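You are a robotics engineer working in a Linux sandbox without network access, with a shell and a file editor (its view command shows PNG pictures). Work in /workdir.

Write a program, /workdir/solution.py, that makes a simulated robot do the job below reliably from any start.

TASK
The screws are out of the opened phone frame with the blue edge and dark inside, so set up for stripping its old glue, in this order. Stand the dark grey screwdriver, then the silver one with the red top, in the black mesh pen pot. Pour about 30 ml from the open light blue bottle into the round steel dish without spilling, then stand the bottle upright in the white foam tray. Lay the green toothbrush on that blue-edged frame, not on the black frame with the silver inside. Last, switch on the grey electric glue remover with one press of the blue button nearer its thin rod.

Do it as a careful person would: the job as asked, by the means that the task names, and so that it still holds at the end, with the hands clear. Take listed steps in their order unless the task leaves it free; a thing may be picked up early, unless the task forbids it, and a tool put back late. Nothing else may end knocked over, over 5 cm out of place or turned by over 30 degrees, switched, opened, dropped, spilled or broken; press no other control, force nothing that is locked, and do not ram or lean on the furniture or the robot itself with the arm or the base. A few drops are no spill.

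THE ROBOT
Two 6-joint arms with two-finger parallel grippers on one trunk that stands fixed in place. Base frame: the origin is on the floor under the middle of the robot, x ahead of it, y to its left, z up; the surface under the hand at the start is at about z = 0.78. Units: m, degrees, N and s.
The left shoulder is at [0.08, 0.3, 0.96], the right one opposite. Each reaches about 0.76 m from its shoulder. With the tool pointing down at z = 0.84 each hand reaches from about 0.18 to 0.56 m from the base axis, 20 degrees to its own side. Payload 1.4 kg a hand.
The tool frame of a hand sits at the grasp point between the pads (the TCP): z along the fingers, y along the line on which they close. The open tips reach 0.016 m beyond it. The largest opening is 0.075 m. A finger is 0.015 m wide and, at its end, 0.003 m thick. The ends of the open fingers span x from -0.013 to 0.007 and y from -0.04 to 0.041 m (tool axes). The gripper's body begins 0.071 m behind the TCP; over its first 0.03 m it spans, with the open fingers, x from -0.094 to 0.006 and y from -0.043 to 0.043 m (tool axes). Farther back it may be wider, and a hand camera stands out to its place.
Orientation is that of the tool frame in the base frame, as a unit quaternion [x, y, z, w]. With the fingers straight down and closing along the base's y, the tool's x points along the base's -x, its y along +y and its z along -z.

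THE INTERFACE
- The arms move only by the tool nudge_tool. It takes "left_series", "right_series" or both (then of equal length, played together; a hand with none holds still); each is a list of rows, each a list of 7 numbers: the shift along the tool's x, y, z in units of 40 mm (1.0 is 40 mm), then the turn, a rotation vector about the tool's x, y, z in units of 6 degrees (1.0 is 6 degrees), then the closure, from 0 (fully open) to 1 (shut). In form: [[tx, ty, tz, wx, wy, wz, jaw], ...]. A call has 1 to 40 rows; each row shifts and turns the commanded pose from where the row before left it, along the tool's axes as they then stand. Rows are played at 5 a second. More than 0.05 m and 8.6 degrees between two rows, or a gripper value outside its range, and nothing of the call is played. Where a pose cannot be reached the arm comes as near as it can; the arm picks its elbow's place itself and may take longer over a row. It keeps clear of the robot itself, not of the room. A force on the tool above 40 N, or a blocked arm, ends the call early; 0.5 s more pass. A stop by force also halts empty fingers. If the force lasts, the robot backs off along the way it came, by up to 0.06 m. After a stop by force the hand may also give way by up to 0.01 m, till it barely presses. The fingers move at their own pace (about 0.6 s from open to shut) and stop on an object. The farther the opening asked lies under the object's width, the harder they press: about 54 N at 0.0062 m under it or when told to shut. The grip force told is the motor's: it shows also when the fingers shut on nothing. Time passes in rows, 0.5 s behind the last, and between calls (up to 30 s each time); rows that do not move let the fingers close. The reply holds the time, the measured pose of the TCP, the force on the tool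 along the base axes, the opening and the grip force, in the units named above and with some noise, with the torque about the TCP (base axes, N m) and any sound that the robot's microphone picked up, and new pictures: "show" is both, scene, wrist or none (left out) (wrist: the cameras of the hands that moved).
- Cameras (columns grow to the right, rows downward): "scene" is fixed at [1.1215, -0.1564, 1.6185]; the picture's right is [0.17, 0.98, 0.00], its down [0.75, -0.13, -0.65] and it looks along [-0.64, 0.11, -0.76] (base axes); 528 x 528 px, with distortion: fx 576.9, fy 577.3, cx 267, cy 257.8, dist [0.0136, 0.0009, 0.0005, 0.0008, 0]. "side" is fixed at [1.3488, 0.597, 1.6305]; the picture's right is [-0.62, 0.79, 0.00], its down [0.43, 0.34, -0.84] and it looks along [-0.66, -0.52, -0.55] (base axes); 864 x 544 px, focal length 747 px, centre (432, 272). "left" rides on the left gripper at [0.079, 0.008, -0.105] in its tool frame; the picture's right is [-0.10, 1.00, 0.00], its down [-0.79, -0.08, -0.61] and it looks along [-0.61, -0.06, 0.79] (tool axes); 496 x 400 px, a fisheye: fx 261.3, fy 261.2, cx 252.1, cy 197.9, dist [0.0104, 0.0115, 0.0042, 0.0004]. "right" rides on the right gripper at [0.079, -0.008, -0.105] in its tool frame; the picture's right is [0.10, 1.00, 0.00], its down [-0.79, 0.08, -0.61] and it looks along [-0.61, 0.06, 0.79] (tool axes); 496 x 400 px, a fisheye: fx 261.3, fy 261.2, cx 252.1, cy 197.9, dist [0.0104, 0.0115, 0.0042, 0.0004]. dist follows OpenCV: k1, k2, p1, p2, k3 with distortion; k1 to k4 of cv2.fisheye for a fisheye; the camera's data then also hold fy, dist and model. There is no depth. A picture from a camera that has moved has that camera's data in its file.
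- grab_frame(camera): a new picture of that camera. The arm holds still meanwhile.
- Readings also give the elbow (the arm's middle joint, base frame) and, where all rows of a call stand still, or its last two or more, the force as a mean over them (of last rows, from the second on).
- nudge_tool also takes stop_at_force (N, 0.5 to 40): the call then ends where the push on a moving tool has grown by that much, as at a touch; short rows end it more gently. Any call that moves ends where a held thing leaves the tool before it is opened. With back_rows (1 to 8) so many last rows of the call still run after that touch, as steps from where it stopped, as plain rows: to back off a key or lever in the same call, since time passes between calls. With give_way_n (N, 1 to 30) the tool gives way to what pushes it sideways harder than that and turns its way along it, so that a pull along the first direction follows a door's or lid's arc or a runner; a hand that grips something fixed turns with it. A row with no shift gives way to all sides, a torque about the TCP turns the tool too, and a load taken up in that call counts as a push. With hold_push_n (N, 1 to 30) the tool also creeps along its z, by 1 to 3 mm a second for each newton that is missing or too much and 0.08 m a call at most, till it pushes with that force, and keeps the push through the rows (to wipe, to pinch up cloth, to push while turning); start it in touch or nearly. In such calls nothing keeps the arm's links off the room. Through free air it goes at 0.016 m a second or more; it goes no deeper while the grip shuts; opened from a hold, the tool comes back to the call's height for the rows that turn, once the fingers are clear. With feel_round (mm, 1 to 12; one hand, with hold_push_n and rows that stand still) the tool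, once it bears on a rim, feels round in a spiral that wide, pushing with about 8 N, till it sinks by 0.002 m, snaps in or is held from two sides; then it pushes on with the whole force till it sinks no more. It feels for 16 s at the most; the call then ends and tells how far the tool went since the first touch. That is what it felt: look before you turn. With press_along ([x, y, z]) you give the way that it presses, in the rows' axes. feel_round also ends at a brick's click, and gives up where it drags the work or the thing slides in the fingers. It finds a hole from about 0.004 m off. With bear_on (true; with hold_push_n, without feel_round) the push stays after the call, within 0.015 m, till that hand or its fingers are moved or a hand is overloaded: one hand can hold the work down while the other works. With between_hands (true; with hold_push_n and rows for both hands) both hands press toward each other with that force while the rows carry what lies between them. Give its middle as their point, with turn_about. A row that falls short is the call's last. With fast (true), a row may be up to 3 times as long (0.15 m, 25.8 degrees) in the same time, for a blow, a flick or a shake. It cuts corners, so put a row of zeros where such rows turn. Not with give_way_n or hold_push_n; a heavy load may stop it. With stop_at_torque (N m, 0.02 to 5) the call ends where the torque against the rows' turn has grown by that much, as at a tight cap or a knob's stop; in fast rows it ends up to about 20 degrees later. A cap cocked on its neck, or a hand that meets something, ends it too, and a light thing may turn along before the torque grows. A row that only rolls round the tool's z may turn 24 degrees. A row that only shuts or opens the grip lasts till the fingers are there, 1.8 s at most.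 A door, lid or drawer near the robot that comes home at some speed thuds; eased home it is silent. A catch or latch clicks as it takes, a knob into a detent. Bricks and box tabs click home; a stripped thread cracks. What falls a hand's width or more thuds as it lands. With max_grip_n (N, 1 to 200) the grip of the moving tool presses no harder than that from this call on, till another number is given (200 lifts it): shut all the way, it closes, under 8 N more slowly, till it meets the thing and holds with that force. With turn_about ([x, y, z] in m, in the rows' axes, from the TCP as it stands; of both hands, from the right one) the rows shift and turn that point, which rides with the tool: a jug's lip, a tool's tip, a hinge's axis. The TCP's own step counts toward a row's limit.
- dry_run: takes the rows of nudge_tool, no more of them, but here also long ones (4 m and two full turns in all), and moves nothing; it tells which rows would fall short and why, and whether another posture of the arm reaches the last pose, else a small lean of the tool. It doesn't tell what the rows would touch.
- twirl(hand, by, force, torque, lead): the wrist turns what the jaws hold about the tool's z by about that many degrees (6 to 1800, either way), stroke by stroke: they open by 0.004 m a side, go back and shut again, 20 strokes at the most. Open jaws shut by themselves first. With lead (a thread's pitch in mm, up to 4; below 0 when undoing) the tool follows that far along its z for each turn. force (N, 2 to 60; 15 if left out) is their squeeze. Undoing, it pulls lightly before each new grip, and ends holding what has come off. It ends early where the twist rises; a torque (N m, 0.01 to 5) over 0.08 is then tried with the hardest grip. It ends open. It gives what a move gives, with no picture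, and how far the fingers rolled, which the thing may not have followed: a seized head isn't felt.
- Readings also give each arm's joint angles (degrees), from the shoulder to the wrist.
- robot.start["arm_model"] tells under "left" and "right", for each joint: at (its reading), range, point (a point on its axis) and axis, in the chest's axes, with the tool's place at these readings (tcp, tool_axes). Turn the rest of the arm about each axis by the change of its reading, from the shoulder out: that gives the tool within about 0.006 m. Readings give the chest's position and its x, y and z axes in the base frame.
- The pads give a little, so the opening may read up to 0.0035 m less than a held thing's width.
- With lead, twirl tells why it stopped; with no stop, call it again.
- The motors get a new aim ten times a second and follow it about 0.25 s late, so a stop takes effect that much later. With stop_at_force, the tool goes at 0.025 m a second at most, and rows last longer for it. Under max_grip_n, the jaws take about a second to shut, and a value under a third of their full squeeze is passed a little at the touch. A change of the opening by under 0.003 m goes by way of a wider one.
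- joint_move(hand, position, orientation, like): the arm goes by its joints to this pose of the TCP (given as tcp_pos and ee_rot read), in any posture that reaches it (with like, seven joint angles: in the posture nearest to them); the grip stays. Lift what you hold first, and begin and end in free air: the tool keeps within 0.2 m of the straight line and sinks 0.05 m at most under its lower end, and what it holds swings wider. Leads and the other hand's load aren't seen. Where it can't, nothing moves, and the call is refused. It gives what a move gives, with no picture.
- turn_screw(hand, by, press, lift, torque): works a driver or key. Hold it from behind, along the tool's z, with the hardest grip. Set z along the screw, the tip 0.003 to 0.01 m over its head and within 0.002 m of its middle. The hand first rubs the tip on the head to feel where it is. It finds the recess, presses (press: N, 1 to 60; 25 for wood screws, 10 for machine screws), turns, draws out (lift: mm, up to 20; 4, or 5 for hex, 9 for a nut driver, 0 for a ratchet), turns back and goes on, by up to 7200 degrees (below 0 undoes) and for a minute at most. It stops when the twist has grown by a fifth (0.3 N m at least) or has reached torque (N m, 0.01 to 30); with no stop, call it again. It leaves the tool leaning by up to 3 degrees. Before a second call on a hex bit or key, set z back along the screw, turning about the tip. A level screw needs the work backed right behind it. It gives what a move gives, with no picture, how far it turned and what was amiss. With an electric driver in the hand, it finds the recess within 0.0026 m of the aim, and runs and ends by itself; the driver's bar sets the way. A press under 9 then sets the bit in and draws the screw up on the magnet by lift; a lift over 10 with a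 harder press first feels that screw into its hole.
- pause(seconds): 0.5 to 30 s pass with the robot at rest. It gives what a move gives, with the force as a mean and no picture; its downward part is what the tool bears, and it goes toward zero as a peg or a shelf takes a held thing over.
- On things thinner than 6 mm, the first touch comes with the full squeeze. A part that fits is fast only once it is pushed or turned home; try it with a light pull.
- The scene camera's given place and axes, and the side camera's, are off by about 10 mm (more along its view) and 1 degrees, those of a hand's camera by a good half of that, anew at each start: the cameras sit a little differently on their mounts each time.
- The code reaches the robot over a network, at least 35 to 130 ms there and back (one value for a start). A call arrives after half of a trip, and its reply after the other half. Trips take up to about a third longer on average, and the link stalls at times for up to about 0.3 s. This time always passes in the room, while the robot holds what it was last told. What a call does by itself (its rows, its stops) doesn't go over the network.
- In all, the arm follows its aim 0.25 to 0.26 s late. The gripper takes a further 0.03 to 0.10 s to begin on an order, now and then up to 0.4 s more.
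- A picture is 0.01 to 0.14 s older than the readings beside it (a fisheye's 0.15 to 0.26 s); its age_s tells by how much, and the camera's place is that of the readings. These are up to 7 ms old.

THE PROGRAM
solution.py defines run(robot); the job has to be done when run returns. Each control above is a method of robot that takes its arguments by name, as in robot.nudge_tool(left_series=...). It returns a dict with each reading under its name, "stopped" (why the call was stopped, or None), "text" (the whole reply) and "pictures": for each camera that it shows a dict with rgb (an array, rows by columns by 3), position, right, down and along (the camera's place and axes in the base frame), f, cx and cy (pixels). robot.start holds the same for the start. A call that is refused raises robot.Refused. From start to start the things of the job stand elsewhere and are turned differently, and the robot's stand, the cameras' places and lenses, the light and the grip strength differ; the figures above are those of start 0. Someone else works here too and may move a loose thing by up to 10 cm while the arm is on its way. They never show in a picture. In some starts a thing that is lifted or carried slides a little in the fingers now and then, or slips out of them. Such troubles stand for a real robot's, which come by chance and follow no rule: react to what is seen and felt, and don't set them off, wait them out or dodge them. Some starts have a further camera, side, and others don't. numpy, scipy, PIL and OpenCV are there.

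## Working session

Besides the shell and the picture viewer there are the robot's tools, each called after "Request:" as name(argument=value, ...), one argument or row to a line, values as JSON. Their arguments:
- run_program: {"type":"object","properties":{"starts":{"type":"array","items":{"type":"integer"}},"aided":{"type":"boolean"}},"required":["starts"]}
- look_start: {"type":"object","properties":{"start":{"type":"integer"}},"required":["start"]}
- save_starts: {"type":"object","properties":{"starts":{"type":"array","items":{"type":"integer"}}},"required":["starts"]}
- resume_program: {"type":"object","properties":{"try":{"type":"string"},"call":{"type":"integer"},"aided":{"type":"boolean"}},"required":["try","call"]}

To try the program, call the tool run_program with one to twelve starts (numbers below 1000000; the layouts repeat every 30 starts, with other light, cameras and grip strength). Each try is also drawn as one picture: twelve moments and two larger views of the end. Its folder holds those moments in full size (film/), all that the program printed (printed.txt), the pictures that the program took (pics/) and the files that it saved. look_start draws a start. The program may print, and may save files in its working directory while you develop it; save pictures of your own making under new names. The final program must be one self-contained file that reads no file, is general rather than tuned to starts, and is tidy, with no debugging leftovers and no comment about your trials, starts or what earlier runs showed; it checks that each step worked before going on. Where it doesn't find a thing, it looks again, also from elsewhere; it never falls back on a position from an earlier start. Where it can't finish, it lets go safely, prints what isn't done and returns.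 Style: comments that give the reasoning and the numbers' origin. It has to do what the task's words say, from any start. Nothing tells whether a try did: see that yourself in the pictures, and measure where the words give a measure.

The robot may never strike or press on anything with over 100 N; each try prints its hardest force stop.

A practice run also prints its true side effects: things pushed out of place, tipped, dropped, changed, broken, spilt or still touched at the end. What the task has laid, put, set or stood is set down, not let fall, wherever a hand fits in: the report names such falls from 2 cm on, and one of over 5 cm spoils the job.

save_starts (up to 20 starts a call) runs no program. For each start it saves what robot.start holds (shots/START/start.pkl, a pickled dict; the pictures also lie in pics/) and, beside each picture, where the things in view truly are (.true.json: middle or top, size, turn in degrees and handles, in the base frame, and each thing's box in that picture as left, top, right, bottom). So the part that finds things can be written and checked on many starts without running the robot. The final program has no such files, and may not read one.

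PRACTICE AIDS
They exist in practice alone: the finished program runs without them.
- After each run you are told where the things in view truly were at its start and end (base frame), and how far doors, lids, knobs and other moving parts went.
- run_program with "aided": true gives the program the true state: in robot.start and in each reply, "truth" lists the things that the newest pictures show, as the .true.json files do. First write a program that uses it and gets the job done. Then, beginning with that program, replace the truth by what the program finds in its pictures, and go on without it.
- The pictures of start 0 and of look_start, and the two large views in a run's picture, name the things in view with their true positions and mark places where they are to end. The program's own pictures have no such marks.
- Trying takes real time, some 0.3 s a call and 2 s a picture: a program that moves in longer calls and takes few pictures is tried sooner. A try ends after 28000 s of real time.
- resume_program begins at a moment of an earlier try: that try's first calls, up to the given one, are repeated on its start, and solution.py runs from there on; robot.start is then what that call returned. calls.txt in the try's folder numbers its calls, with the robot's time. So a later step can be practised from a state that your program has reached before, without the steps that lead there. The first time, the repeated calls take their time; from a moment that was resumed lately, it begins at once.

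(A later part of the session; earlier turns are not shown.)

Request:
run_program(
  starts=[109,114,112,116,139,144,142,146],
  aided=true,
)

```text
start 109: the program ran to its end; ended at 755 s after 383 calls; force stops 0; side effects: none; picture: runs/035_start109/film.png
truly, at the start (base frame, m): grey precision screwdriver middle [0.389, 0.153, 0.787], turned 16.0 degrees; pen pot middle [0.412, 0.072, 0.829], turned 5.0 degrees; silver precision screwdriver middle [0.486, 0.312, 0.786], turned -148.0 degrees; alcohol bottle middle [0.633, -0.207, 0.841], turned -107.0 degrees; steel screw dish middle [0.64, -0.12, 0.792], turned -90.0 degrees; foam screen tray top [0.72, -0.27, 0.784], turned -90.0 degrees; cleaning toothbrush middle [0.528, 0.218, 0.786], turned -56.0 degrees; blue phone frame middle [0.448, -0.08, 0.786], turned -123.0 degrees; glue remover power button middle [0.454, -0.171, 0.807], slid to -0.0 (shut 0.0, open 0.002); black phone frame middle [0.433, -0.344, 0.784], turned -90.0 degrees; glue remover speed button middle [0.413, -0.173, 0.807], slid to -0.0 (shut 0.0, open 0.002); contact cleaner can middle [0.446, -0.447, 0.896], turned 154.0 degrees; peeled screen film middle [0.511, -0.263, 0.78], its own corners [[0.436, -0.217, 0.78], [0.428, -0.283, 0.78], [0.588, -0.315, 0.78], [0.591, -0.243, 0.781]], 100% lying open; electric glue remover middle [0.421, -0.173, 0.794], turned 3.0 degrees; screen glue tube middle [0.517, 0.366, 0.79], turned -138.0 degrees; silver screwdriver swivel top middle [0.544, 0.347, 0.789], turned to -0.0 degrees (shut 0.0, open 360.0)
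truly, at the end (base frame, m): grey precision screwdriver middle [0.41, 0.062, 0.833], turned 92.0 degrees; pen pot middle [0.412, 0.072, 0.829], turned 5.0 degrees; silver precision screwdriver middle [0.422, 0.071, 0.838], turned 96.0 degrees; alcohol bottle middle [0.72, -0.247, 0.845], turned -60.0 degrees; steel screw dish middle [0.64, -0.12, 0.792], turned -90.0 degrees; foam screen tray top [0.72, -0.27, 0.784], turned -90.0 degrees; cleaning toothbrush middle [0.447, -0.082, 0.795], turned -28.0 degrees; blue phone frame middle [0.448, -0.08, 0.786], turned -123.0 degrees; glue remover power button middle [0.454, -0.171, 0.807], slid to -0.0 (shut 0.0, open 0.002); contact cleaner spray button middle [0.446, -0.447, 1.021], slid to -0.0 (shut 0.0, open 0.002); contact cleaner can middle [0.446, -0.447, 0.896], turned 154.0 degrees; glue remover speed button middle [0.413, -0.173, 0.807], slid to -0.0 (shut 0.0, open 0.002); black phone frame middle [0.433, -0.344, 0.784], turned -90.0 degrees; grey screwdriver swivel top middle [0.411, 0.037, 0.886], turned to 1.9 degrees (shut 0.0, open 360.0); silver screwdriver swivel top middle [0.426, 0.033, 0.895], turned to -1.3 degrees (shut 0.0, open 360.0); electric glue remover middle [0.421, -0.172, 0.794], turned 3.0 degrees
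truly, parts that move: glue remover power button slides from 0 (shut) to 2 (open) mm: -0 at the start, -0 to 1.5 on the way, -0 at the end; glue remover speed button slides from 0 (shut) to 2 (open) mm: -0 at the start, -0 to -0 on the way, -0 at the end; silver screwdriver swivel top turns from 0 (shut) to 360 (open) degrees: -0 at the start, -2 to -0 on the way, -1.3 at the end; glue remover rod turns from 0 (shut) to 360 (open) degrees: 0 at the start, 0 to 25298.4 on the way, 25298.4 at the end; contact cleaner spray button slides from 0 (shut) to 2 (open) mm: -0 at the start, -0 to -0 on the way, -0 at the end; grey screwdriver swivel top turns from 0 (shut) to 360 (open) degrees: -0 at the start, -0.3 to 1.9 on the way, 1.9 at the end; tweezers spring leg turns from 0 (shut) to 3 (open) degrees: -0 at the start, -0 to -0 on the way, -0 at the end; screen heater dial turns from 0 (shut) to 180 (open) degrees: 0 at the start, 0 to 0 on the way, 0 at the end
Could not pour 30 ml into the steel dish: something is in the way of the fingers at the light blue bottle.
The dish holds about 34 ml.
Done: get to know the bench
Done: find the things
Done: stand the dark grey screwdriver in the pen pot
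Done: stand the silver screwdriver in the pen pot
Done: pour 30 ml into the steel dish
Done: stand the bottle in the foam tray
Done: lay the toothbrush on the blue-edged frame
Done: switch on the glue remover

start 114: the program ran to its end; ended at 2159 s after 847 calls; force stops 0; side effects: none; picture: runs/035_start114/film.png
truly, at the start (base frame, m): grey precision screwdriver middle [0.395, 0.214, 0.787], turned 125.0 degrees; pen pot middle [0.503, 0.071, 0.829], turned 3.0 degrees; silver precision screwdriver middle [0.486, 0.312, 0.786], turned -148.0 degrees; alcohol bottle middle [0.629, -0.277, 0.841], turned -28.0 degrees; steel screw dish middle [0.64, -0.12, 0.792], turned -90.0 degrees; foam screen tray top [0.72, -0.27, 0.784], turned -90.0 degrees; cleaning toothbrush middle [0.528, 0.218, 0.786], turned -56.0 degrees; blue phone frame middle [0.448, -0.08, 0.786], turned -123.0 degrees; glue remover power button middle [0.454, -0.171, 0.807], slid to -0.0 (shut 0.0, open 0.002); black phone frame middle [0.433, -0.344, 0.784], turned -90.0 degrees; glue remover speed button middle [0.413, -0.173, 0.807], slid to -0.0 (shut 0.0, open 0.002); contact cleaner can middle [0.446, -0.447, 0.896], turned 154.0 degrees; electric glue remover middle [0.421, -0.173, 0.794], turned 3.0 degrees; peeled screen film middle [0.511, -0.263, 0.78], its own corners [[0.436, -0.217, 0.78], [0.428, -0.283, 0.78], [0.588, -0.315, 0.78], [0.591, -0.243, 0.781]], 100% lying open; grey screwdriver swivel top middle [0.429, 0.165, 0.789], turned to -0.0 degrees (shut 0.0, open 360.0); screen glue tube middle [0.517, 0.366, 0.79], turned -138.0 degrees
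truly, at the end (base frame, m): grey precision screwdriver middle [0.463, 0.263, 0.787], turned -3.0 degrees; pen pot middle [0.488, 0.12, 0.829], turned 1.0 degrees; silver precision screwdriver middle [0.489, 0.119, 0.836], turned 122.0 degrees; alcohol bottle middle [0.717, -0.29, 0.845], turned -45.0 degrees; steel screw dish middle [0.64, -0.12, 0.792], turned -90.0 degrees; foam screen tray top [0.72, -0.27, 0.784], turned -90.0 degrees; cleaning toothbrush middle [0.45, -0.081, 0.795], turned -38.0 degrees; blue phone frame middle [0.448, -0.08, 0.786], turned -123.0 degrees; glue remover power button middle [0.454, -0.171, 0.807], slid to -0.0 (shut 0.0, open 0.002); contact cleaner spray button middle [0.446, -0.447, 1.021], slid to -0.0 (shut 0.0, open 0.002); contact cleaner can middle [0.446, -0.447, 0.896], turned 154.0 degrees; grey screwdriver swivel top middle [0.403, 0.266, 0.789], turned to -0.1 degrees (shut 0.0, open 360.0); glue remover speed button middle [0.413, -0.173, 0.807], slid to -0.0 (shut 0.0, open 0.002); black phone frame middle [0.433, -0.344, 0.784], turned -90.0 degrees; electric glue remover middle [0.421, -0.173, 0.794], turned 3.0 degrees; silver screwdriver swivel top middle [0.509, 0.085, 0.892], turned to -2.3 degrees (shut 0.0, open 360.0)
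truly, parts that move: glue remover power button slides from 0 (shut) to 2 (open) mm: -0 at the start, -0 to 1.2 on the way, -0 at the end; glue remover speed button slides from 0 (shut) to 2 (open) mm: -0 at the start, -0 to -0 on the way, -0 at the end; grey screwdriver swivel top turns from 0 (shut) to 360 (open) degrees: -0 at the start, -0.1 to 3.7 on the way, -0.1 at the end; glue remover rod turns from 0 (shut) to 360 (open) degrees: 0 at the start, 0 to 30083.1 on the way, 30083.1 at the end; contact cleaner spray button slides from 0 (shut) to 2 (open) mm: -0 at the start, -0 to -0 on the way, -0 at the end; tweezers spring leg turns from 0 (shut) to 3 (open) degrees: -0 at the start, -0 to -0 on the way, -0 at the end; screen heater dial turns from 0 (shut) to 180 (open) degrees: 0 at the start, 0 to 0 on the way, 0 at the end; silver screwdriver swivel top turns from 0 (shut) to 360 (open) degrees: -0 at the start, -3 to -0 on the way, -2.3 at the end
Could not stand the dark grey screwdriver in the pen pot: the left arm did not finish its move (stopped in row 20 (left hand): the held thing left the tool; the commanded pose is now the measured one).
Could not stand the dark grey screwdriver in the pen pot: the dark grey screwdriver is not to be found.
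Could not stand the dark grey screwdriver in the pen pot: the dark grey screwdriver is not to be found.
Could not stand the dark grey screwdriver in the pen pot: the dark grey screwdriver is not to be found.
Could not stand the dark grey screwdriver in the pen pot: the dark grey screwdriver is not to be found.
The dish holds about 29 ml.
Could not lay the toothbrush on the blue-edged frame: the left arm did not finish its move (stopped in row 1 (left hand): the held thing left the tool; the commanded pose is now the measured one).
Done: get to know the bench
Done: find the things
Not done: stand the dark grey screwdriver in the pen pot
Done: stand the silver screwdriver in the pen pot
Done: pour 30 ml into the steel dish
Done: stand the bottle in the foam tray
Done: lay the toothbrush on the blue-edged frame
Done: switch on the glue remover

start 112: the program ran to its end; ended at 788 s after 431 calls; force stops 0; side effects: none; picture: runs/035_start112/film.png
truly, at the start (base frame, m): grey precision screwdriver middle [0.395, 0.214, 0.787], turned 125.0 degrees; pen pot middle [0.407, 0.106, 0.829], turned -88.0 degrees; silver precision screwdriver middle [0.486, 0.312, 0.786], turned -148.0 degrees; alcohol bottle middle [0.621, -0.259, 0.841], turned -56.0 degrees; steel screw dish middle [0.64, -0.12, 0.792], turned -90.0 degrees; foam screen tray top [0.72, -0.27, 0.784], turned -90.0 degrees; cleaning toothbrush middle [0.528, 0.218, 0.786], turned -56.0 degrees; blue phone frame middle [0.448, -0.08, 0.786], turned -123.0 degrees; glue remover power button middle [0.454, -0.171, 0.807], slid to -0.0 (shut 0.0, open 0.002); black phone frame middle [0.433, -0.344, 0.784], turned -90.0 degrees; glue remover speed button middle [0.413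, -0.173, 0.807], slid to -0.0 (shut 0.0, open 0.002); contact cleaner can middle [0.446, -0.447, 0.896], turned 154.0 degrees; electric glue remover middle [0.421, -0.173, 0.794], turned 3.0 degrees; peeled screen film middle [0.511, -0.263, 0.78], its own corners [[0.436, -0.217, 0.78], [0.428, -0.283, 0.78], [0.588, -0.315, 0.78], [0.591, -0.243, 0.781]], 100% lying open; screen glue tube middle [0.517, 0.366, 0.79], turned -138.0 degrees; grey screwdriver swivel top middle [0.429, 0.165, 0.789], turned to -0.0 degrees (shut 0.0, open 360.0)
truly, at the end (base frame, m): grey precision screwdriver middle [0.4, 0.109, 0.829], turned 109.0 degrees; pen pot middle [0.408, 0.105, 0.829], turned -87.0 degrees; silver precision screwdriver middle [0.417, 0.106, 0.837], turned 107.0 degrees; alcohol bottle middle [0.723, -0.243, 0.845], turned -33.0 degrees; steel screw dish middle [0.64, -0.12, 0.792], turned -90.0 degrees; foam screen tray top [0.72, -0.27, 0.784], turned -90.0 degrees; cleaning toothbrush middle [0.448, -0.082, 0.795], turned -30.0 degrees; blue phone frame middle [0.448, -0.08, 0.786], turned -123.0 degrees; glue remover power button middle [0.454, -0.171, 0.807], slid to -0.0 (shut 0.0, open 0.002); contact cleaner spray button middle [0.446, -0.447, 1.021], slid to -0.0 (shut 0.0, open 0.002); contact cleaner can middle [0.446, -0.447, 0.896], turned 154.0 degrees; grey screwdriver swivel top middle [0.411, 0.079, 0.879], turned to -11.6 degrees (shut 0.0, open 360.0); glue remover speed button middle [0.413, -0.173, 0.807], slid to -0.0 (shut 0.0, open 0.002); silver screwdriver swivel top middle [0.428, 0.069, 0.893], turned to -5.0 degrees (shut 0.0, open 360.0); black phone frame middle [0.433, -0.344, 0.784], turned -90.0 degrees; electric glue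 remover middle [0.421, -0.172, 0.794], turned 3.0 degrees
truly, parts that move: glue remover power button slides from 0 (shut) to 2 (open) mm: -0 at the start, -0 to 1.5 on the way, -0 at the end; glue remover speed button slides from 0 (shut) to 2 (open) mm: -0 at the start, -0 to -0 on the way, -0 at the end; grey screwdriver swivel top turns from 0 (shut) to 360 (open) degrees: -0 at the start, -11.6 to -0 on the way, -11.6 at the end; glue remover rod turns from 0 (shut) to 360 (open) degrees: 0 at the start, 0 to 25526.9 on the way, 25526.9 at the end; contact cleaner spray button slides from 0 (shut) to 2 (open) mm: -0 at the start, -0 to -0 on the way, -0 at the end; screen heater dial turns from 0 (shut) to 180 (open) degrees: 0 at the start, 0 to 0 on the way, 0 at the end; silver screwdriver swivel top turns from 0 (shut) to 360 (open) degrees: -0 at the start, -5.4 to -0 on the way, -5 at the end; tweezers spring leg turns from 0 (shut) to 3 (open) degrees: -0 at the start, -0 to -0 on the way, -0 at the end
Could not stand the dark grey screwdriver in the pen pot: the left arm did not finish its move (stopped in row 9 (left hand): the held thing left the tool; the commanded pose is now the measured one).
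The dish holds about 30 ml.
Done: get to know the bench
Done: find the things
Done: stand the dark grey screwdriver in the pen pot
Done: stand the silver screwdriver in the pen pot
Done: pour 30 ml into the steel dish
Done: stand the bottle in the foam tray
Done: lay the toothbrush on the blue-edged frame
Done: switch on the glue remover

start 116: the program ran to its end; ended at 973 s after 530 calls; force stops 0; side effects: spilled 44 ml or g; screen tray was pushed out of place; screw dish was pushed out of place; alcohol is still touched; something was spilt; picture: runs/035_start116/film.png
truly, at the start (base frame, m): grey precision screwdriver middle [0.395, 0.214, 0.787], turned 125.0 degrees; pen pot middle [0.48, 0.07, 0.829], turned -90.0 degrees; silver precision screwdriver middle [0.486, 0.312, 0.786], turned -148.0 degrees; alcohol bottle middle [0.627, -0.224, 0.841], turned 123.0 degrees; steel screw dish middle [0.64, -0.12, 0.792], turned -90.0 degrees; foam screen tray top [0.72, -0.27, 0.784], turned -90.0 degrees; cleaning toothbrush middle [0.528, 0.218, 0.786], turned -56.0 degrees; blue phone frame middle [0.448, -0.08, 0.786], turned -123.0 degrees; glue remover power button middle [0.454, -0.171, 0.807], slid to -0.0 (shut 0.0, open 0.002); black phone frame middle [0.433, -0.344, 0.784], turned -90.0 degrees; contact cleaner can middle [0.446, -0.447, 0.896], turned 154.0 degrees; glue remover speed button middle [0.413, -0.173, 0.807], slid to -0.0 (shut 0.0, open 0.002); electric glue remover middle [0.421, -0.173, 0.794], turned 3.0 degrees; peeled screen film middle [0.511, -0.263, 0.78], its own corners [[0.436, -0.217, 0.78], [0.428, -0.283, 0.78], [0.588, -0.315, 0.78], [0.591, -0.243, 0.781]], 100% lying open; screen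 glue tube middle [0.517, 0.366, 0.79], turned -138.0 degrees; grey screwdriver swivel top middle [0.429, 0.165, 0.789], turned to -0.0 degrees (shut 0.0, open 360.0)
truly, at the end (base frame, m): grey precision screwdriver middle [0.513, 0.055, 0.83], turned 139.0 degrees; pen pot middle [0.513, 0.046, 0.829], turned -69.0 degrees; silver precision screwdriver middle [0.508, 0.036, 0.838], turned 146.0 degrees; alcohol bottle middle [0.404, 0.102, 0.842], turned -169.0 degrees; steel screw dish middle [0.648, -0.061, 0.792], turned -106.0 degrees; foam screen tray top [0.745, -0.209, 0.784], turned -79.0 degrees; cleaning toothbrush middle [0.529, 0.216, 0.786], turned -60.0 degrees; blue phone frame middle [0.448, -0.08, 0.786], turned -123.0 degrees; glue remover power button middle [0.454, -0.171, 0.807], slid to -0.0 (shut 0.0, open 0.002); grey screwdriver swivel top middle [0.536, 0.034, 0.88], turned to 3.9 degrees (shut 0.0, open 360.0); silver screwdriver swivel top middle [0.539, 0.015, 0.895], turned to -2.8 degrees (shut 0.0, open 360.0); earth clip middle [0.519, -0.021, 0.783], turned -70.0 degrees; work mat middle [0.461, -0.092, 0.781], turned -90.0 degrees; orange rubber band middle [0.601, 0.072, 0.782]; SIM card middle [0.584, 0.203, 0.781], turned -90.0 degrees; green rubber band middle [0.616, 0.077, 0.784]
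truly, parts that move: glue remover power button slides from 0 (shut) to 2 (open) mm: -0 at the start, -0 to -0 on the way, -0 at the end; glue remover speed button slides from 0 (shut) to 2 (open) mm: -0 at the start, -0 to -0 on the way, -0 at the end; grey screwdriver swivel top turns from 0 (shut) to 360 (open) degrees: -0 at the start, -0 to 3.9 on the way, 3.9 at the end; contact cleaner spray button slides from 0 (shut) to 2 (open) mm: -0 at the start, -0 to -0 on the way, -0 at the end; glue remover rod turns from 0 (shut) to 360 (open) degrees: 0 at the start, 0 to 0 on the way, 0 at the end; screen heater dial turns from 0 (shut) to 180 (open) degrees: 0 at the start, 0 to 0 on the way, 0 at the end; silver screwdriver swivel top turns from 0 (shut) to 360 (open) degrees: -0 at the start, -3.9 to -0 on the way, -2.8 at the end; tweezers spring leg turns from 0 (shut) to 3 (open) degrees: -0 at the start, -0 to -0 on the way, -0 at the end
ish: the right arm did not finish its move (held back).
Could not pour 30 ml into the steel dish: the right arm did not finish its move (held back).
Could not pour 30 ml into the steel dish: the right arm did not finish its move (held back).
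Could not pour 30 ml into the steel dish: the pen pot has been moved.
Could not stand the bottle in the foam tray: the right arm did not finish its move (held back).
Could not stand the bottle in the foam tray: the right arm did not finish its move (held back).
Could not stand the bottle in the foam tray: the right arm did not finish its move (held back).
Could not stand the bottle in the foam tray: the right arm did not finish its move (held back).
Could not stand the bottle in the foam tray: the right arm did not finish its move (held back).
Could not lay the toothbrush on the blue-edged frame: the right arm did not finish its move (held back).
Could not lay the toothbrush on the blue-edged frame: the right arm did not finish its move (held back).
Could not lay the toothbrush on the blue-edged frame: the right arm did not finish its move (held back).
Could not lay the toothbrush on the blue-edged frame: the right arm did not finish its move (held back).
Could not lay the toothbrush on the blue-edged frame: the right arm did not finish its move (held back).
Could not switch on the glue remover: the right arm did not finish its move (held back).
Could not switch on the glue remover: the right arm did not finish its move (held back).
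Could not switch on the glue remover: the right arm did not finish its move (held back).
Could not switch on the glue remover: the right arm did not finish its move (held back).
Could not switch on the glue remover: the right arm did not finish its move (held back).
Could not take the hands away: the right arm did not finish its move (held back).
Could not take the hands away: the right arm did not finish its move (held back).
Could not take the hands away: the right arm did not finish its move (held back).
Could not take the hands away: the right arm did not finish its move (held back).
Could not take the hands away: the right arm did not finish its move (held back).
Done: get to know the bench
Done: find the things
Done: stand the dark grey screwdriver in the pen pot
Done: stand the silver screwdriver in the pen pot
Not done: pour 30 ml into the steel dish
Not done: stand the bottle in the foam tray
Not done: lay the toothbrush on the blue-edged frame
Not done: switch on the glue remover

start 139: the program ran to its end; ended at 648 s after 338 calls; force stops 0; side effects: none; picture: runs/035_start139/film.png
truly, at the start (base frame, m): grey precision screwdriver middle [0.389, 0.153, 0.787], turned 16.0 degrees; pen pot middle [0.412, 0.072, 0.829], turned 5.0 degrees; silver precision screwdriver middle [0.486, 0.312, 0.786], turned -148.0 degrees; alcohol bottle middle [0.633, -0.207, 0.841], turned -107.0 degrees; steel screw dish middle [0.64, -0.12, 0.792], turned -90.0 degrees; foam screen tray top [0.72, -0.27, 0.784], turned -90.0 degrees; cleaning toothbrush middle [0.528, 0.218, 0.786], turned -56.0 degrees; blue phone frame middle [0.448, -0.08, 0.786], turned -123.0 degrees; glue remover power button middle [0.454, -0.171, 0.807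], slid to -0.0 (shut 0.0, open 0.002); black phone frame middle [0.433, -0.344, 0.784], turned -90.0 degrees; glue remover speed button middle [0.413, -0.173, 0.807], slid to -0.0 (shut 0.0, open 0.002); contact cleaner can middle [0.446, -0.447, 0.896], turned 154.0 degrees; electric glue remover middle [0.421, -0.173, 0.794], turned 3.0 degrees; peeled screen film middle [0.511, -0.263, 0.78], its own corners [[0.436, -0.217, 0.78], [0.428, -0.283, 0.78], [0.588, -0.315, 0.78], [0.591, -0.243, 0.781]], 100% lying open; screen glue tube middle [0.517, 0.366, 0.79], turned -138.0 degrees; silver screwdriver swivel top middle [0.544, 0.347, 0.789], turned to -0.0 degrees (shut 0.0, open 360.0)
truly, at the end (base frame, m): grey precision screwdriver middle [0.406, 0.071, 0.829], turned -176.0 degrees; pen pot middle [0.413, 0.072, 0.829], turned 5.0 degrees; silver precision screwdriver middle [0.393, 0.072, 0.84], turned 82.0 degrees; alcohol bottle middle [0.716, -0.24, 0.845], turned -61.0 degrees; steel screw dish middle [0.64, -0.12, 0.792], turned -90.0 degrees; foam screen tray top [0.72, -0.27, 0.784], turned -90.0 degrees; cleaning toothbrush middle [0.449, -0.083, 0.795], turned -28.0 degrees; blue phone frame middle [0.448, -0.08, 0.786], turned -123.0 degrees; glue remover power button middle [0.454, -0.171, 0.807], slid to -0.0 (shut 0.0, open 0.002); contact cleaner spray button middle [0.446, -0.447, 1.021], slid to -0.0 (shut 0.0, open 0.002); contact cleaner can middle [0.446, -0.447, 0.896], turned 154.0 degrees; silver screwdriver swivel top middle [0.388, 0.039, 0.899], turned to -1.9 degrees (shut 0.0, open 360.0); glue remover speed button middle [0.413, -0.173, 0.807], slid to -0.0 (shut 0.0, open 0.002); grey screwdriver swivel top middle [0.438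, 0.073, 0.878], turned to -15.1 degrees (shut 0.0, open 360.0); black phone frame middle [0.433, -0.344, 0.784], turned -90.0 degrees; electric glue remover middle [0.421, -0.172, 0.794], turned 3.0 degrees
truly, parts that move: glue remover power button slides from 0 (shut) to 2 (open) mm: -0 at the start, -0 to 1.3 on the way, -0 at the end; glue remover speed button slides from 0 (shut) to 2 (open) mm: -0 at the start, -0 to -0 on the way, -0 at the end; silver screwdriver swivel top turns from 0 (shut) to 360 (open) degrees: -0 at the start, -1.9 to -0 on the way, -1.9 at the end; glue remover rod turns from 0 (shut) to 360 (open) degrees: 0 at the start, 0 to 23863 on the way, 23863 at the end; contact cleaner spray button slides from 0 (shut) to 2 (open) mm: -0 at the start, -0 to -0 on the way, -0 at the end; grey screwdriver swivel top turns from 0 (shut) to 360 (open) degrees: -0 at the start, -16.4 to -0 on the way, -15.1 at the end; tweezers spring leg turns from 0 (shut) to 3 (open) degrees: -0 at the start, -0 to -0 on the way, -0 at the end; screen heater dial turns from 0 (shut) to 180 (open) degrees: 0 at the start, 0 to 0 on the way, 0 at the end
The dish holds about 32 ml.
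Done: get to know the bench
Done: find the things
Done: stand the dark grey screwdriver in the pen pot
Done: stand the silver screwdriver in the pen pot
Done: pour 30 ml into the steel dish
Done: stand the bottle in the foam tray
Done: lay the toothbrush on the blue-edged frame
Done: switch on the glue remover

start 144: the program ran to its end; ended at 1585 s after 801 calls; force stops 0; side effects: none; picture: runs/035_start144/film.png
truly, at the start (base frame, m): grey precision screwdriver middle [0.395, 0.214, 0.787], turned 125.0 degrees; pen pot middle [0.503, 0.071, 0.829], turned 3.0 degrees; silver precision screwdriver middle [0.486, 0.312, 0.786], turned -148.0 degrees; alcohol bottle middle [0.629, -0.277, 0.841], turned -28.0 degrees; steel screw dish middle [0.64, -0.12, 0.792], turned -90.0 degrees; foam screen tray top [0.72, -0.27, 0.784], turned -90.0 degrees; cleaning toothbrush middle [0.528, 0.218, 0.786], turned -56.0 degrees; blue phone frame middle [0.448, -0.08, 0.786], turned -123.0 degrees; glue remover power button middle [0.454, -0.171, 0.807], slid to -0.0 (shut 0.0, open 0.002); black phone frame middle [0.433, -0.344, 0.784], turned -90.0 degrees; glue remover speed button middle [0.413, -0.173, 0.807], slid to -0.0 (shut 0.0, open 0.002); contact cleaner can middle [0.446, -0.447, 0.896], turned 154.0 degrees; electric glue remover middle [0.421, -0.173, 0.794], turned 3.0 degrees; peeled screen film middle [0.511, -0.263, 0.78], its own corners [[0.436, -0.217, 0.78], [0.428, -0.283, 0.78], [0.588, -0.315, 0.78], [0.591, -0.243, 0.781]], 100% lying open; screen glue tube middle [0.517, 0.366, 0.79], turned -138.0 degrees; grey screwdriver swivel top middle [0.429, 0.165, 0.789], turned to -0.0 degrees (shut 0.0, open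 360.0)
truly, at the end (base frame, m): grey precision screwdriver middle [0.497, 0.07, 0.829], turned -177.0 degrees; pen pot middle [0.503, 0.071, 0.829], turned 3.0 degrees; silver precision screwdriver middle [0.506, 0.058, 0.838], turned -180.0 degrees; alcohol bottle middle [0.72, -0.244, 0.845], turned -30.0 degrees; steel screw dish middle [0.64, -0.12, 0.792], turned -90.0 degrees; foam screen tray top [0.72, -0.27, 0.784], turned -90.0 degrees; cleaning toothbrush middle [0.449, -0.081, 0.795], turned -36.0 degrees; blue phone frame middle [0.448, -0.08, 0.786], turned -123.0 degrees; glue remover power button middle [0.454, -0.171, 0.807], slid to -0.0 (shut 0.0, open 0.002); contact cleaner spray button middle [0.446, -0.447, 1.021], slid to -0.0 (shut 0.0, open 0.002); contact cleaner can middle [0.446, -0.447, 0.896], turned 154.0 degrees; glue remover speed button middle [0.413, -0.173, 0.807], slid to -0.0 (shut 0.0, open 0.002); black phone frame middle [0.433, -0.344, 0.784], turned -90.0 degrees; electric glue remover middle [0.421, -0.172, 0.794], turned 3.0 degrees; phone middle [0.445, 0.46, 0.784], turned -82.0 degrees; screen glue tube middle [0.515, 0.367, 0.79], turned -139.0 degrees
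truly, parts that move: glue remover power button slides from 0 (shut) to 2 (open) mm: -0 at the start, -0 to 1.2 on the way, -0 at the end; glue remover speed button slides from 0 (shut) to 2 (open) mm: -0 at the start, -0 to -0 on the way, -0 at the end; grey screwdriver swivel top turns from 0 (shut) to 360 (open) degrees: -0 at the start, -0.9 to 1.4 on the way, 1.4 at the end; glue remover rod turns from 0 (shut) to 360 (open) degrees: 0 at the start, 0 to 27726.5 on the way, 27726.5 at the end; contact cleaner spray button slides from 0 (shut) to 2 (open) mm: -0 at the start, -0 to -0 on the way, -0 at the end; silver screwdriver swivel top turns from 0 (shut) to 360 (open) degrees: -0 at the start, -1.4 to -0 on the way, -0.7 at the end; screen heater dial turns from 0 (shut) to 180 (open) degrees: 0 at the start, 0 to 0 on the way, 0 at the end; tweezers spring leg turns from 0 (shut) to 3 (open) degrees: -0 at the start, -0 to -0 on the way, -0 at the end
Could not pour 30 ml into the steel dish: the inside of the dish cannot be seen.
Could not pour 30 ml into the steel dish: the inside of the dish cannot be seen.
Could not pour 30 ml into the steel dish: the inside of the dish cannot be seen.
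The dish holds about 29 ml.
Could not stand the bottle in the foam tray: the light blue bottle cannot get there as it is held.
Done: get to know the bench
Done: find the things
Done: stand the dark grey screwdriver in the pen pot
Done: stand the silver screwdriver in the pen pot
Done: pour 30 ml into the steel dish
Done: stand the bottle in the foam tray
Done: lay the toothbrush on the blue-edged frame
Done: switch on the glue remover

start 142: the program ran to its end; ended at 785 s after 438 calls; force stops 0; side effects: none; picture: runs/035_start142/film.png
truly, at the start (base frame, m): grey precision screwdriver middle [0.395, 0.214, 0.787], turned 125.0 degrees; pen pot middle [0.407, 0.106, 0.829], turned -88.0 degrees; silver precision screwdriver middle [0.486, 0.312, 0.786], turned -148.0 degrees; alcohol bottle middle [0.621, -0.259, 0.841], turned -56.0 degrees; steel screw dish middle [0.64, -0.12, 0.792], turned -90.0 degrees; foam screen tray top [0.72, -0.27, 0.784], turned -90.0 degrees; cleaning toothbrush middle [0.528, 0.218, 0.786], turned -56.0 degrees; blue phone frame middle [0.448, -0.08, 0.786], turned -123.0 degrees; glue remover power button middle [0.454, -0.171, 0.807], slid to -0.0 (shut 0.0, open 0.002); black phone frame middle [0.433, -0.344, 0.784], turned -90.0 degrees; glue remover speed button middle [0.413, -0.173, 0.807], slid to -0.0 (shut 0.0, open 0.002); contact cleaner can middle [0.446, -0.447, 0.896], turned 154.0 degrees; electric glue remover middle [0.421, -0.173, 0.794], turned 3.0 degrees; peeled screen film middle [0.511, -0.263, 0.78], its own corners [[0.436, -0.217, 0.78], [0.428, -0.283, 0.78], [0.588, -0.315, 0.78], [0.591, -0.243, 0.781]], 100% lying open; grey screwdriver swivel top middle [0.429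, 0.165, 0.789], turned to -0.0 degrees (shut 0.0, open 360.0); screen glue tube middle [0.517, 0.366, 0.79], turned -138.0 degrees
truly, at the end (base frame, m): grey precision screwdriver middle [0.459, 0.062, 0.832], turned 99.0 degrees; pen pot middle [0.461, 0.064, 0.829], turned -89.0 degrees; silver precision screwdriver middle [0.447, 0.062, 0.838], turned 94.0 degrees; alcohol bottle middle [0.721, -0.245, 0.845], turned -60.0 degrees; steel screw dish middle [0.64, -0.12, 0.792], turned -90.0 degrees; foam screen tray top [0.72, -0.27, 0.784], turned -90.0 degrees; cleaning toothbrush middle [0.446, -0.082, 0.795], turned -29.0 degrees; blue phone frame middle [0.448, -0.08, 0.786], turned -123.0 degrees; glue remover power button middle [0.454, -0.171, 0.807], slid to -0.0 (shut 0.0, open 0.002); contact cleaner spray button middle [0.446, -0.447, 1.021], slid to -0.0 (shut 0.0, open 0.002); contact cleaner can middle [0.446, -0.447, 0.896], turned 154.0 degrees; glue remover speed button middle [0.413, -0.173, 0.807], slid to -0.0 (shut 0.0, open 0.002); black phone frame middle [0.433, -0.344, 0.784], turned -90.0 degrees; electric glue remover middle [0.421, -0.172, 0.794], turned 3.0 degrees; silver screwdriver swivel top middle [0.449, 0.025, 0.896], turned to -4.8 degrees (shut 0.0, open 360.0); grey screwdriver swivel top middle [0.463, 0.035, 0.885], turned to 1.5 degrees (shut 0.0, open 360.0)
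truly, parts that move: glue remover power button slides from 0 (shut) to 2 (open) mm: -0 at the start, -0 to 1.5 on the way, -0 at the end; glue remover speed button slides from 0 (shut) to 2 (open) mm: -0 at the start, -0 to -0 on the way, -0 at the end; grey screwdriver swivel top turns from 0 (shut) to 360 (open) degrees: -0 at the start, -0 to 2.2 on the way, 1.5 at the end; glue remover rod turns from 0 (shut) to 360 (open) degrees: 0 at the start, 0 to 23702.3 on the way, 23702.3 at the end; contact cleaner spray button slides from 0 (shut) to 2 (open) mm: -0 at the start, -0 to -0 on the way, -0 at the end; screen heater dial turns from 0 (shut) to 180 (open) degrees: 0 at the start, 0 to 0 on the way, 0 at the end; silver screwdriver swivel top turns from 0 (shut) to 360 (open) degrees: -0 at the start, -7.4 to -0 on the way, -4.8 at the end; tweezers spring leg turns from 0 (shut) to 3 (open) degrees: -0 at the start, -0 to -0 on the way, -0 at the end
Could not pour 30 ml into the steel dish: the bottle has slid down in the fingers, and has to be taken anew.
The dish holds about 31 ml.
Done: get to know the bench
Done: find the things
Done: stand the dark grey screwdriver in the pen pot
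Done: stand the silver screwdriver in the pen pot
Done: pour 30 ml into the steel dish
Done: stand the bottle in the foam tray
Done: lay the toothbrush on the blue-edged frame
Done: switch on the glue remover

start 146: the program ran to its end; ended at 891 s after 470 calls; force stops 0; side effects: none; picture: runs/035_start146/film.png
truly, at the start (base frame, m): grey precision screwdriver middle [0.395, 0.214, 0.787], turned 125.0 degrees; pen pot middle [0.48, 0.07, 0.829], turned -90.0 degrees; silver precision screwdriver middle [0.486, 0.312, 0.786], turned -148.0 degrees; alcohol bottle middle [0.627, -0.224, 0.841], turned 123.0 degrees; steel screw dish middle [0.64, -0.12, 0.792], turned -90.0 degrees; foam screen tray top [0.72, -0.27, 0.784], turned -90.0 degrees; cleaning toothbrush middle [0.528, 0.218, 0.786], turned -56.0 degrees; blue phone frame middle [0.448, -0.08, 0.786], turned -123.0 degrees; glue remover power button middle [0.454, -0.171, 0.807], slid to -0.0 (shut 0.0, open 0.002); black phone frame middle [0.433, -0.344, 0.784], turned -90.0 degrees; glue remover speed button middle [0.413, -0.173, 0.807], slid to -0.0 (shut 0.0, open 0.002); contact cleaner can middle [0.446, -0.447, 0.896], turned 154.0 degrees; electric glue remover middle [0.421, -0.173, 0.794], turned 3.0 degrees; peeled screen film middle [0.511, -0.263, 0.78], its own corners [[0.436, -0.217, 0.78], [0.428, -0.283, 0.78], [0.588, -0.315, 0.78], [0.591, -0.243, 0.781]], 100% lying open; screen glue tube middle [0.517, 0.366, 0.79], turned -138.0 degrees; grey screwdriver swivel top middle [0.429, 0.165, 0.789], turned to -0.0 degrees (shut 0.0, open 360.0)
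truly, at the end (base frame, m): grey precision screwdriver middle [0.477, 0.066, 0.829], turned -177.0 degrees; pen pot middle [0.483, 0.07, 0.829], turned -92.0 degrees; silver precision screwdriver middle [0.485, 0.082, 0.838], turned 177.0 degrees; alcohol bottle middle [0.721, -0.247, 0.845], turned 53.0 degrees; steel screw dish middle [0.64, -0.12, 0.792], turned -90.0 degrees; foam screen tray top [0.72, -0.27, 0.784], turned -90.0 degrees; cleaning toothbrush middle [0.448, -0.081, 0.795], turned -28.0 degrees; blue phone frame middle [0.448, -0.08, 0.786], turned -123.0 degrees; glue remover power button middle [0.454, -0.171, 0.807], slid to -0.0 (shut 0.0, open 0.002); contact cleaner spray button middle [0.446, -0.447, 1.021], slid to -0.0 (shut 0.0, open 0.002); contact cleaner can middle [0.446, -0.447, 0.896], turned 154.0 degrees; glue remover speed button middle [0.413, -0.173, 0.807], slid to -0.0 (shut 0.0, open 0.002); black phone frame middle [0.433, -0.344, 0.784], turned -90.0 degrees; electric glue remover middle [0.421, -0.172, 0.794], turned 3.0 degrees; silver screwdriver swivel top middle [0.522, 0.081, 0.896], turned to -4.2 degrees (shut 0.0, open 360.0); grey screwdriver swivel top middle [0.509, 0.067, 0.879], turned to -2.1 degrees (shut 0.0, open 360.0)
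truly, parts that move: glue remover power button slides from 0 (shut) to 2 (open) mm: -0 at the start, -0 to 1.2 on the way, -0 at the end; glue remover speed button slides from 0 (shut) to 2 (open) mm: -0 at the start, -0 to -0 on the way, -0 at the end; grey screwdriver swivel top turns from 0 (shut) to 360 (open) degrees: -0 at the start, -2.1 to 0.2 on the way, -2.1 at the end; contact cleaner spray button slides from 0 (shut) to 2 (open) mm: -0 at the start, -0 to -0 on the way, -0 at the end; glue remover rod turns from 0 (shut) to 360 (open) degrees: 0 at the start, 0 to 25405.5 on the way, 25405.5 at the end; tweezers spring leg turns from 0 (shut) to 3 (open) degrees: -0 at the start, -0 to -0 on the way, -0 at the end; silver screwdriver swivel top turns from 0 (shut) to 360 (open) degrees: -0 at the start, -4.3 to -0 on the way, -4.2 at the end; screen heater dial turns from 0 (shut) to 180 (open) degrees: 0 at the start, 0 to 0 on the way, 0 at the end
Could not stand the dark grey screwdriver in the pen pot: the left arm did not finish its move (stopped in row 7 (left hand): the held thing left the tool; the commanded pose is now the measured one).
The dish holds about 30 ml.
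Could not stand the bottle in the foam tray: the light blue bottle cannot get there as it is held.
Done: get to know the bench
Done: find the things
Done: stand the dark grey screwdriver in the pen pot
Done: stand the silver screwdriver in the pen pot
Done: pour 30 ml into the steel dish
Done: stand the bottle in the foam tray
Done: lay the toothbrush on the blue-edged frame
Done: switch on the glue remover
```

```bash
cd /workdir; grep -n "" runs/035_start116/out.txt | sed -n '/checkpoint 4/,$p' | cut -c1-220 | grep -v "\[held\]" | head -130
```

```text
69:== checkpoint 4 call 141 rss 431
70: 146  117  712 locate steel dish 0.8949 (646.4 -95.0 780.0 |0) <v047 right> <v048 right>
71: 150  122  756 locate white foam tray 0.9868 (732.2 -242.6 780.0 |-88) <v049 right> <v050 right>
72: 154  126  787 locate light blue bottle 0.9530 (639.5 -198.7 780.0 |0) <v051 right> <v052 right>
73: 155  127  794 plan light blue bottle left -11.0000 [ 0.436  0.543  0.911  0.062 -1.9   -0.537 -0.456  0.086  0.013 -1.163]
74: 155  130  798 plan light blue bottle right 0.5710 [ 0.622 -0.149  0.999  0.07   1.995 -0.502  0.182  0.083  0.005  2.195]
75: 158  131  814 near pen pot 0.3108 0.7453 0.0012
76: 159  131  820 hover light blue bottle 0.9555 (634.8 -196.3 780.0 |0) 0.0053 <v053 right>
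77: 165  131  829 down light blue bottle 0.0007 (640.8 -196.9 847.2 |171)
78: 167  131  837 shut light blue bottle 0.0353 <v054 right>
81: 169  131  850 hold light blue bottle 0.0165 <v055 right> (58.3 -0.0 35.1 |164)
82: 169  131  850 slide 0.4220 (12.4 0.0 14.4 |0) -2.4934 -0.5756
84:   [truth] steel screw dish [0.64, -0.12, 0.792] -> [0.65, -0.053, 0.792] -109.0 0 call 170
86: 173  132  876 hold light blue bottle 0.0165 <v056 right> (58.3 -0.0 35.1 |164)
87: 173  133  877 slide 0.3804 (2.8 0.0 -1.1 |0) -13.6175 -14.3076
88: 173  133  877 there? steel dish 0.5255 0.0281 <v057 right>
90:   [truth] steel screw dish [0.65, -0.053, 0.792] -> [0.648, -0.061, 0.792] -106.0 0 call 174
95:   [truth] peeled screen film [0.511, -0.263, 0.78] -> [0.513, -0.259, 0.781] None None call 178
96: 178  137  942 locate steel dish 0.8972 (653.2 -34.0 780.0 |0) <v058 right> <v059 right>
97: 180  138  951 moved? steel dish 0.8206 (652.7 -35.4 780.0 |0)
102: 184  142  989 locate steel dish 0.8824 (654.7 -37.0 780.0 |0) <v060 right> <v061 right>
105: 188  142 1000 hold light blue bottle 0.0165 <v062 right> (58.3 -0.0 35.1 |164)
106: 188  143 1001 slide 0.4291 (2.9 0.0 -0.8 |0) -12.3786 -11.3779
107: 188  143 1001 there? steel dish 0.9314 0.0010 <v063 right>
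108: 188  143 1001 gauge 0 0.0000 1.0000 (654.7 -37.0 780.0 |0) <v064 right>
109: 188  144 1002 way light blue bottle right 0.6977 [ 2.228 -0.63   0.423  0.079]
111: 191  145 1015 near pen pot 0.3024 0.7446 0.0010
113: 193  145 1021 hold light blue bottle 0.0165 <v065 right> (58.3 -0.0 35.1 |164)
114: 193  145 1022 slide 0.4650 (23.6 0.0 22.5 |0) 0.7901 4.5619
115: 195  146 1026 there? steel dish 0.8692 0.0025 <v066 right> <v067 scene> <v068 side>
117: 198  146 1043 slide 0.4288 (7.9 0.0 -3.0 |0) -12.7686 -11.2480
118: 198  146 1043 slid 0.0000 73.6811
121: 206  147 1105 slide 0.4135 (5.0 0.0 -1.5 |0) -10.5019 -11.0256
122: 206  147 1105 tipped 83.0000 84.4193 83.0025 83.0025 83.0025 [ 0.004 -0.009  0.087] <v069 right>
124:   [truth] foam screen tray [0.72, -0.27, 0.787] -> [0.717, -0.247, 0.787] -88.0 0 call 207
126:   [truth] foam screen tray [0.717, -0.247, 0.787] -> [0.741, -0.211, 0.787] -80.0 0 call 208
128: 214  147 1143 hold light blue bottle 0.0165 <v070 right> (58.3 -0.0 35.1 |164)
129: 214  148 1143 slide 0.4242 (5.6 0.0 -2.6 |0) -10.7715 -10.4745
130: 214  148 1143 there? steel dish 0.9107 0.0028 <v071 right>
131: 214  148 1144 gauge 0 0.0000 0.9997 (654.7 -37.0 780.0 |0) <v072 right>
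133: 217  149 1155 near pen pot 0.3045 0.7439 0.0012
135: 218  149 1159 hold light blue bottle 0.0165 <v073 right> (58.3 -0.0 35.1 |164)
136: 218  149 1160 slide 0.4356 (17.7 0.0 9.6 |0) 15.3521 19.6482
137: 220  150 1164 there? steel dish 0.8404 0.0022 <v074 right> <v075 scene> <v076 side>
139: 223  150 1183 slide 0.4173 (3.7 0.0 -0.8 |0) -11.0733 -11.8378
140: 223  150 1183 slid 0.0000 77.2750
143: 230  151 1252 slide 0.3960 (5.2 0.0 -1.5 |0) -10.1413 -11.0386
144: 230  151 1252 tipped 86.5025 87.5980 86.3141 86.3141 86.3141 [ 0.004 -0.008  0.086] <v077 right>
148: 236  151 1318 hold light blue bottle 0.0165 <v078 right> (58.3 -0.0 35.1 |164)
149: 236  151 1318 slide 0.4294 (4.7 0.0 -2.2 |0) -9.7353 -10.4725
150: 236  152 1318 there? steel dish 0.9020 0.0014 <v079 right>
151: 236  152 1318 gauge 0 0.0000 0.9995 (654.7 -37.0 780.0 |0) <v080 right>
153: 239  152 1345 near pen pot 0.3037 0.7451 0.0011
155: 241  152 1358 hold light blue bottle 0.0165 <v081 right> (58.3 -0.0 35.1 |164)
156: 241  153 1359 slide 0.4581 (16.6 0.0 7.9 |0) 19.8240 19.4000
157: 243  153 1370 there? steel dish 0.7984 0.0026 <v082 right> <v083 scene> <v084 side>
159: 246  154 1418 slide 0.3946 (6.0 0.0 -2.1 |0) -10.4576 -10.8025
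160: 246  154 1418 slid 0.0000 80.8673
163: 254  155 1544 slide 0.4006 (5.7 0.0 -1.9 |0) -11.7012 -11.5981
164: 254  155 1544 tipped 89.8141 91.0956 90.0139 90.0139 90.0139 [ 0.004 -0.008  0.089] <v085 right>
168: 262  155 1588 hold light blue bottle 0.0162 <v086 right> (58.3 -0.0 35.1 |164)
169: 262  156 1589 slide 0.4235 (3.8 0.0 -1.7 |0) -9.0854 -10.0946
170: 262  156 1589 there? steel dish 0.9023 0.0018 <v087 right>
171: 262  156 1589 gauge 0 0.3442 0.9995 (654.7 -37.0 780.0 |0) <v088 right>
173: 265  156 1604 near pen pot 0.3039 0.7438 0.0015
175: 266  156 1609 hold light blue bottle 0.0162 <v089 right> (58.3 -0.0 35.1 |164)
176: 266  157 1610 slide 0.4645 (16.9 0.0 7.1 |0) 22.2588 24.0369
177: 268  157 1616 there? steel dish 0.7975 0.0027 <v090 right> <v091 scene> <v092 side>
179: 271  158 1638 slide 0.3977 (4.9 0.0 -1.5 |0) -10.9217 -11.0993
180: 271  158 1638 slid 0.0000 84.5957
183: 278  159 1684 slide 0.4052 (6.7 0.0 -2.5 |0) -12.4903 -10.7535
184: 278  159 1684 tipped 93.5139 94.3263 93.2779 93.2779 93.2779 [ 0.004 -0.007  0.088] <v093 right>
188: 285  159 1731 hold light blue bottle 0.0162 <v094 right> (58.3 -0.0 35.1 |164)
189: 285  160 1732 slide 0.4311 (3.7 0.0 -1.7 |0) -8.7159 -10.1253
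190: 285  160 1732 there? steel dish 0.9006 0.0018 <v095 right>
191: 285  160 1732 gauge 0 0.0000 0.9995 (654.7 -37.0 780.0 |0) <v096 right>
193: 288  160 1748 near pen pot 0.3064 0.7444 0.0016
195: 290  160 1755 hold light blue bottle 0.0162 <v097 right> (58.3 -0.0 35.1 |164)
196: 290  161 1756 slide 0.4496 (17.3 0.0 6.5 |0) 16.1030 18.2454
197: 292  161 1763 there? steel dish 0.7911 0.0024 <v098 right> <v099 scene> <v100 side>
199: 295  162 1784 slide 0.3995 (6.2 0.0 -1.7 |0) -12.6241 -10.9885
200: 295  162 1784 slid 0.0000 87.9526
203: 302  163 1826 slide 0.4049 (6.3 0.0 -2.1 |0) -11.8808 -10.8316
204: 302  163 1826 tipped 96.7779 97.6372 96.5550 96.5550 96.5550 [ 0.005 -0.007  0.089] <v101 right>
207:   [truth] foam screen tray [0.741, -0.211, 0.787] -> [0.745, -0.209, 0.787] -79.0 0 call 304
209: 310  163 1864 hold light blue bottle 0.0162 <v102 right> (58.3 -0.0 35.1 |164)
210: 310  164 1866 slide 0.4161 (5.4 0.0 -2.6 |0) -10.1934 -9.0774
211: 310  164 1866 there? steel dish 0.8949 0.0019 <v103 right>
212: 310  164 1866 gauge 0 0.0000 0.9998 (654.7 -37.0 780.0 |0) <v104 right>
214: 313  165 1879 near pen pot 0.3044 0.7426 0.0011
216: 314  165 1884 hold light blue bottle 0.0162 <v105 right> (58.3 -0.0 35.1 |164)
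217: 314  165 1885 slide 0.4537 (17.3 0.0 8.4 |0) 21.3434 22.0778
218: 316  166 1890 there? steel dish 0.7739 0.0024 <v106 right> <v107 scene> <v108 side>
219: 316  166 1890 SETBACK the bottle gives no more than 0 ml 
222: 320  167 1909 way light blue bottle right 1.4553 [3127.816]
224: 323  167 1925 near pen pot 0.2268 0.7435 0.0062
225: 325  167 1929 SETBACK the right arm did not finish its move (held back) 
226:   [truth] grey precision screwdriver [0.483, 0.078, 0.83] -> [0.5, 0.066, 0.83] 128.0 65 call 326
227:   [truth] pen pot [0.48, 0.07, 0.829] -> [0.498, 0.057, 0.829] -80.0 0 call 326
228:   [truth] silver precision screwdriver [0.473, 0.062, 0.838] -> [0.492, 0.048, 0.838] 135.0 71 call 326
230: 328  168 1943 way light blue bottle right 1.4365 [4018.695]
232: 331  169 1959 near pen pot 0.2160 0.7411 0.0172
234: 333  169 1964 hold light blue bottle 0.0162 <v109 right> (58.3 -0.0 35.1 |164)
235: 333  169 1965 slide 0.4353 (21.6 0.0 22.4 |0) 3.9098 2.5438
236: 335  169 1971 SETBACK the right arm did not finish its move (held back) 
238: 338  170 1986 way light blue bottle right 1.3908 [419.008]
239: 341  171 2003 near pen pot 0.2227 0.7383 0.0172
242: 343  171 2008 hold light blue bottle 0.0162 <v110 right> (58.3 -0.0 35.1 |164)
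243: 343  171 2009 slide 0.4400 (21.4 0.0 22.1 |0) 4.2517 3.5886
244: 345  171 2016 SETBACK the right arm did not finish its move (held back) 
246: 348  172 2034 way light blue bottle right 1.4381 [582.765]
248: 351  172 2049 near pen pot 0.2222 0.7443 0.0203
252: 356  178 2080 locate pen pot 0.8029 (498.6 74.8 780.0 |0) <v111 left> <v112 left>
253: 358  178 2088 moved? pen pot 0.7196 (498.6 74.7 780.0 |0)
256: 362  183 2111 locate pen pot 0.8539 (497.8 74.2 780.0 |0) <v113 left> <v114 left>
257: 362  183 2111 SETBACK the pen pot has been moved 
258:== checkpoint 5 call 362 rss 441
259: 365  184 2123 way light blue bottle right 1.4925 [2883.043]
260:   [truth] grey precision screwdriver [0.5, 0.066, 0.83] -> [0.505, 0.069, 0.83] 124.0 65 call 366
261:   [truth] pen pot [0.498, 0.057, 0.829] -> [0.503, 0.06, 0.829] -84.0 0 call 366
262:   [truth] silver precision screwdriver [0.492, 0.048, 0.838] -> [0.496, 0.052, 0.838] 131.0 71 call 366
264: 368  185 2138 near pen pot 0.2170 0.7439 0.0059
265: 370  185 2142 SETBACK the right arm did not finish its move (held back) 
266:   [truth] grey precision screwdriver [0.505, 0.069, 0.83] -> [0.513, 0.055, 0.83] 139.0 65 call 371
267:   [truth] pen pot [0.503, 0.06, 0.829] -> [0.513, 0.046, 0.829] -69.0 0 call 371
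268:   [truth] silver precision screwdriver [0.496, 0.052, 0.838] -> [0.508, 0.036, 0.838] 146.0 71 call 371
269: 373  186 2159 way light blue bottle right 1.5070 [4929.949]
270: 376  186 2176 near pen pot 0.2324 0.7689 0.0183
272: 378  186 2182 hold light blue bottle 0.0162 <v115 right> (58.3 -0.0 35.1 |164)
273: 378  187 2182 slide 0.4256 (20.9 0.0 22.8 |0) 5.3657 -0.1726
```

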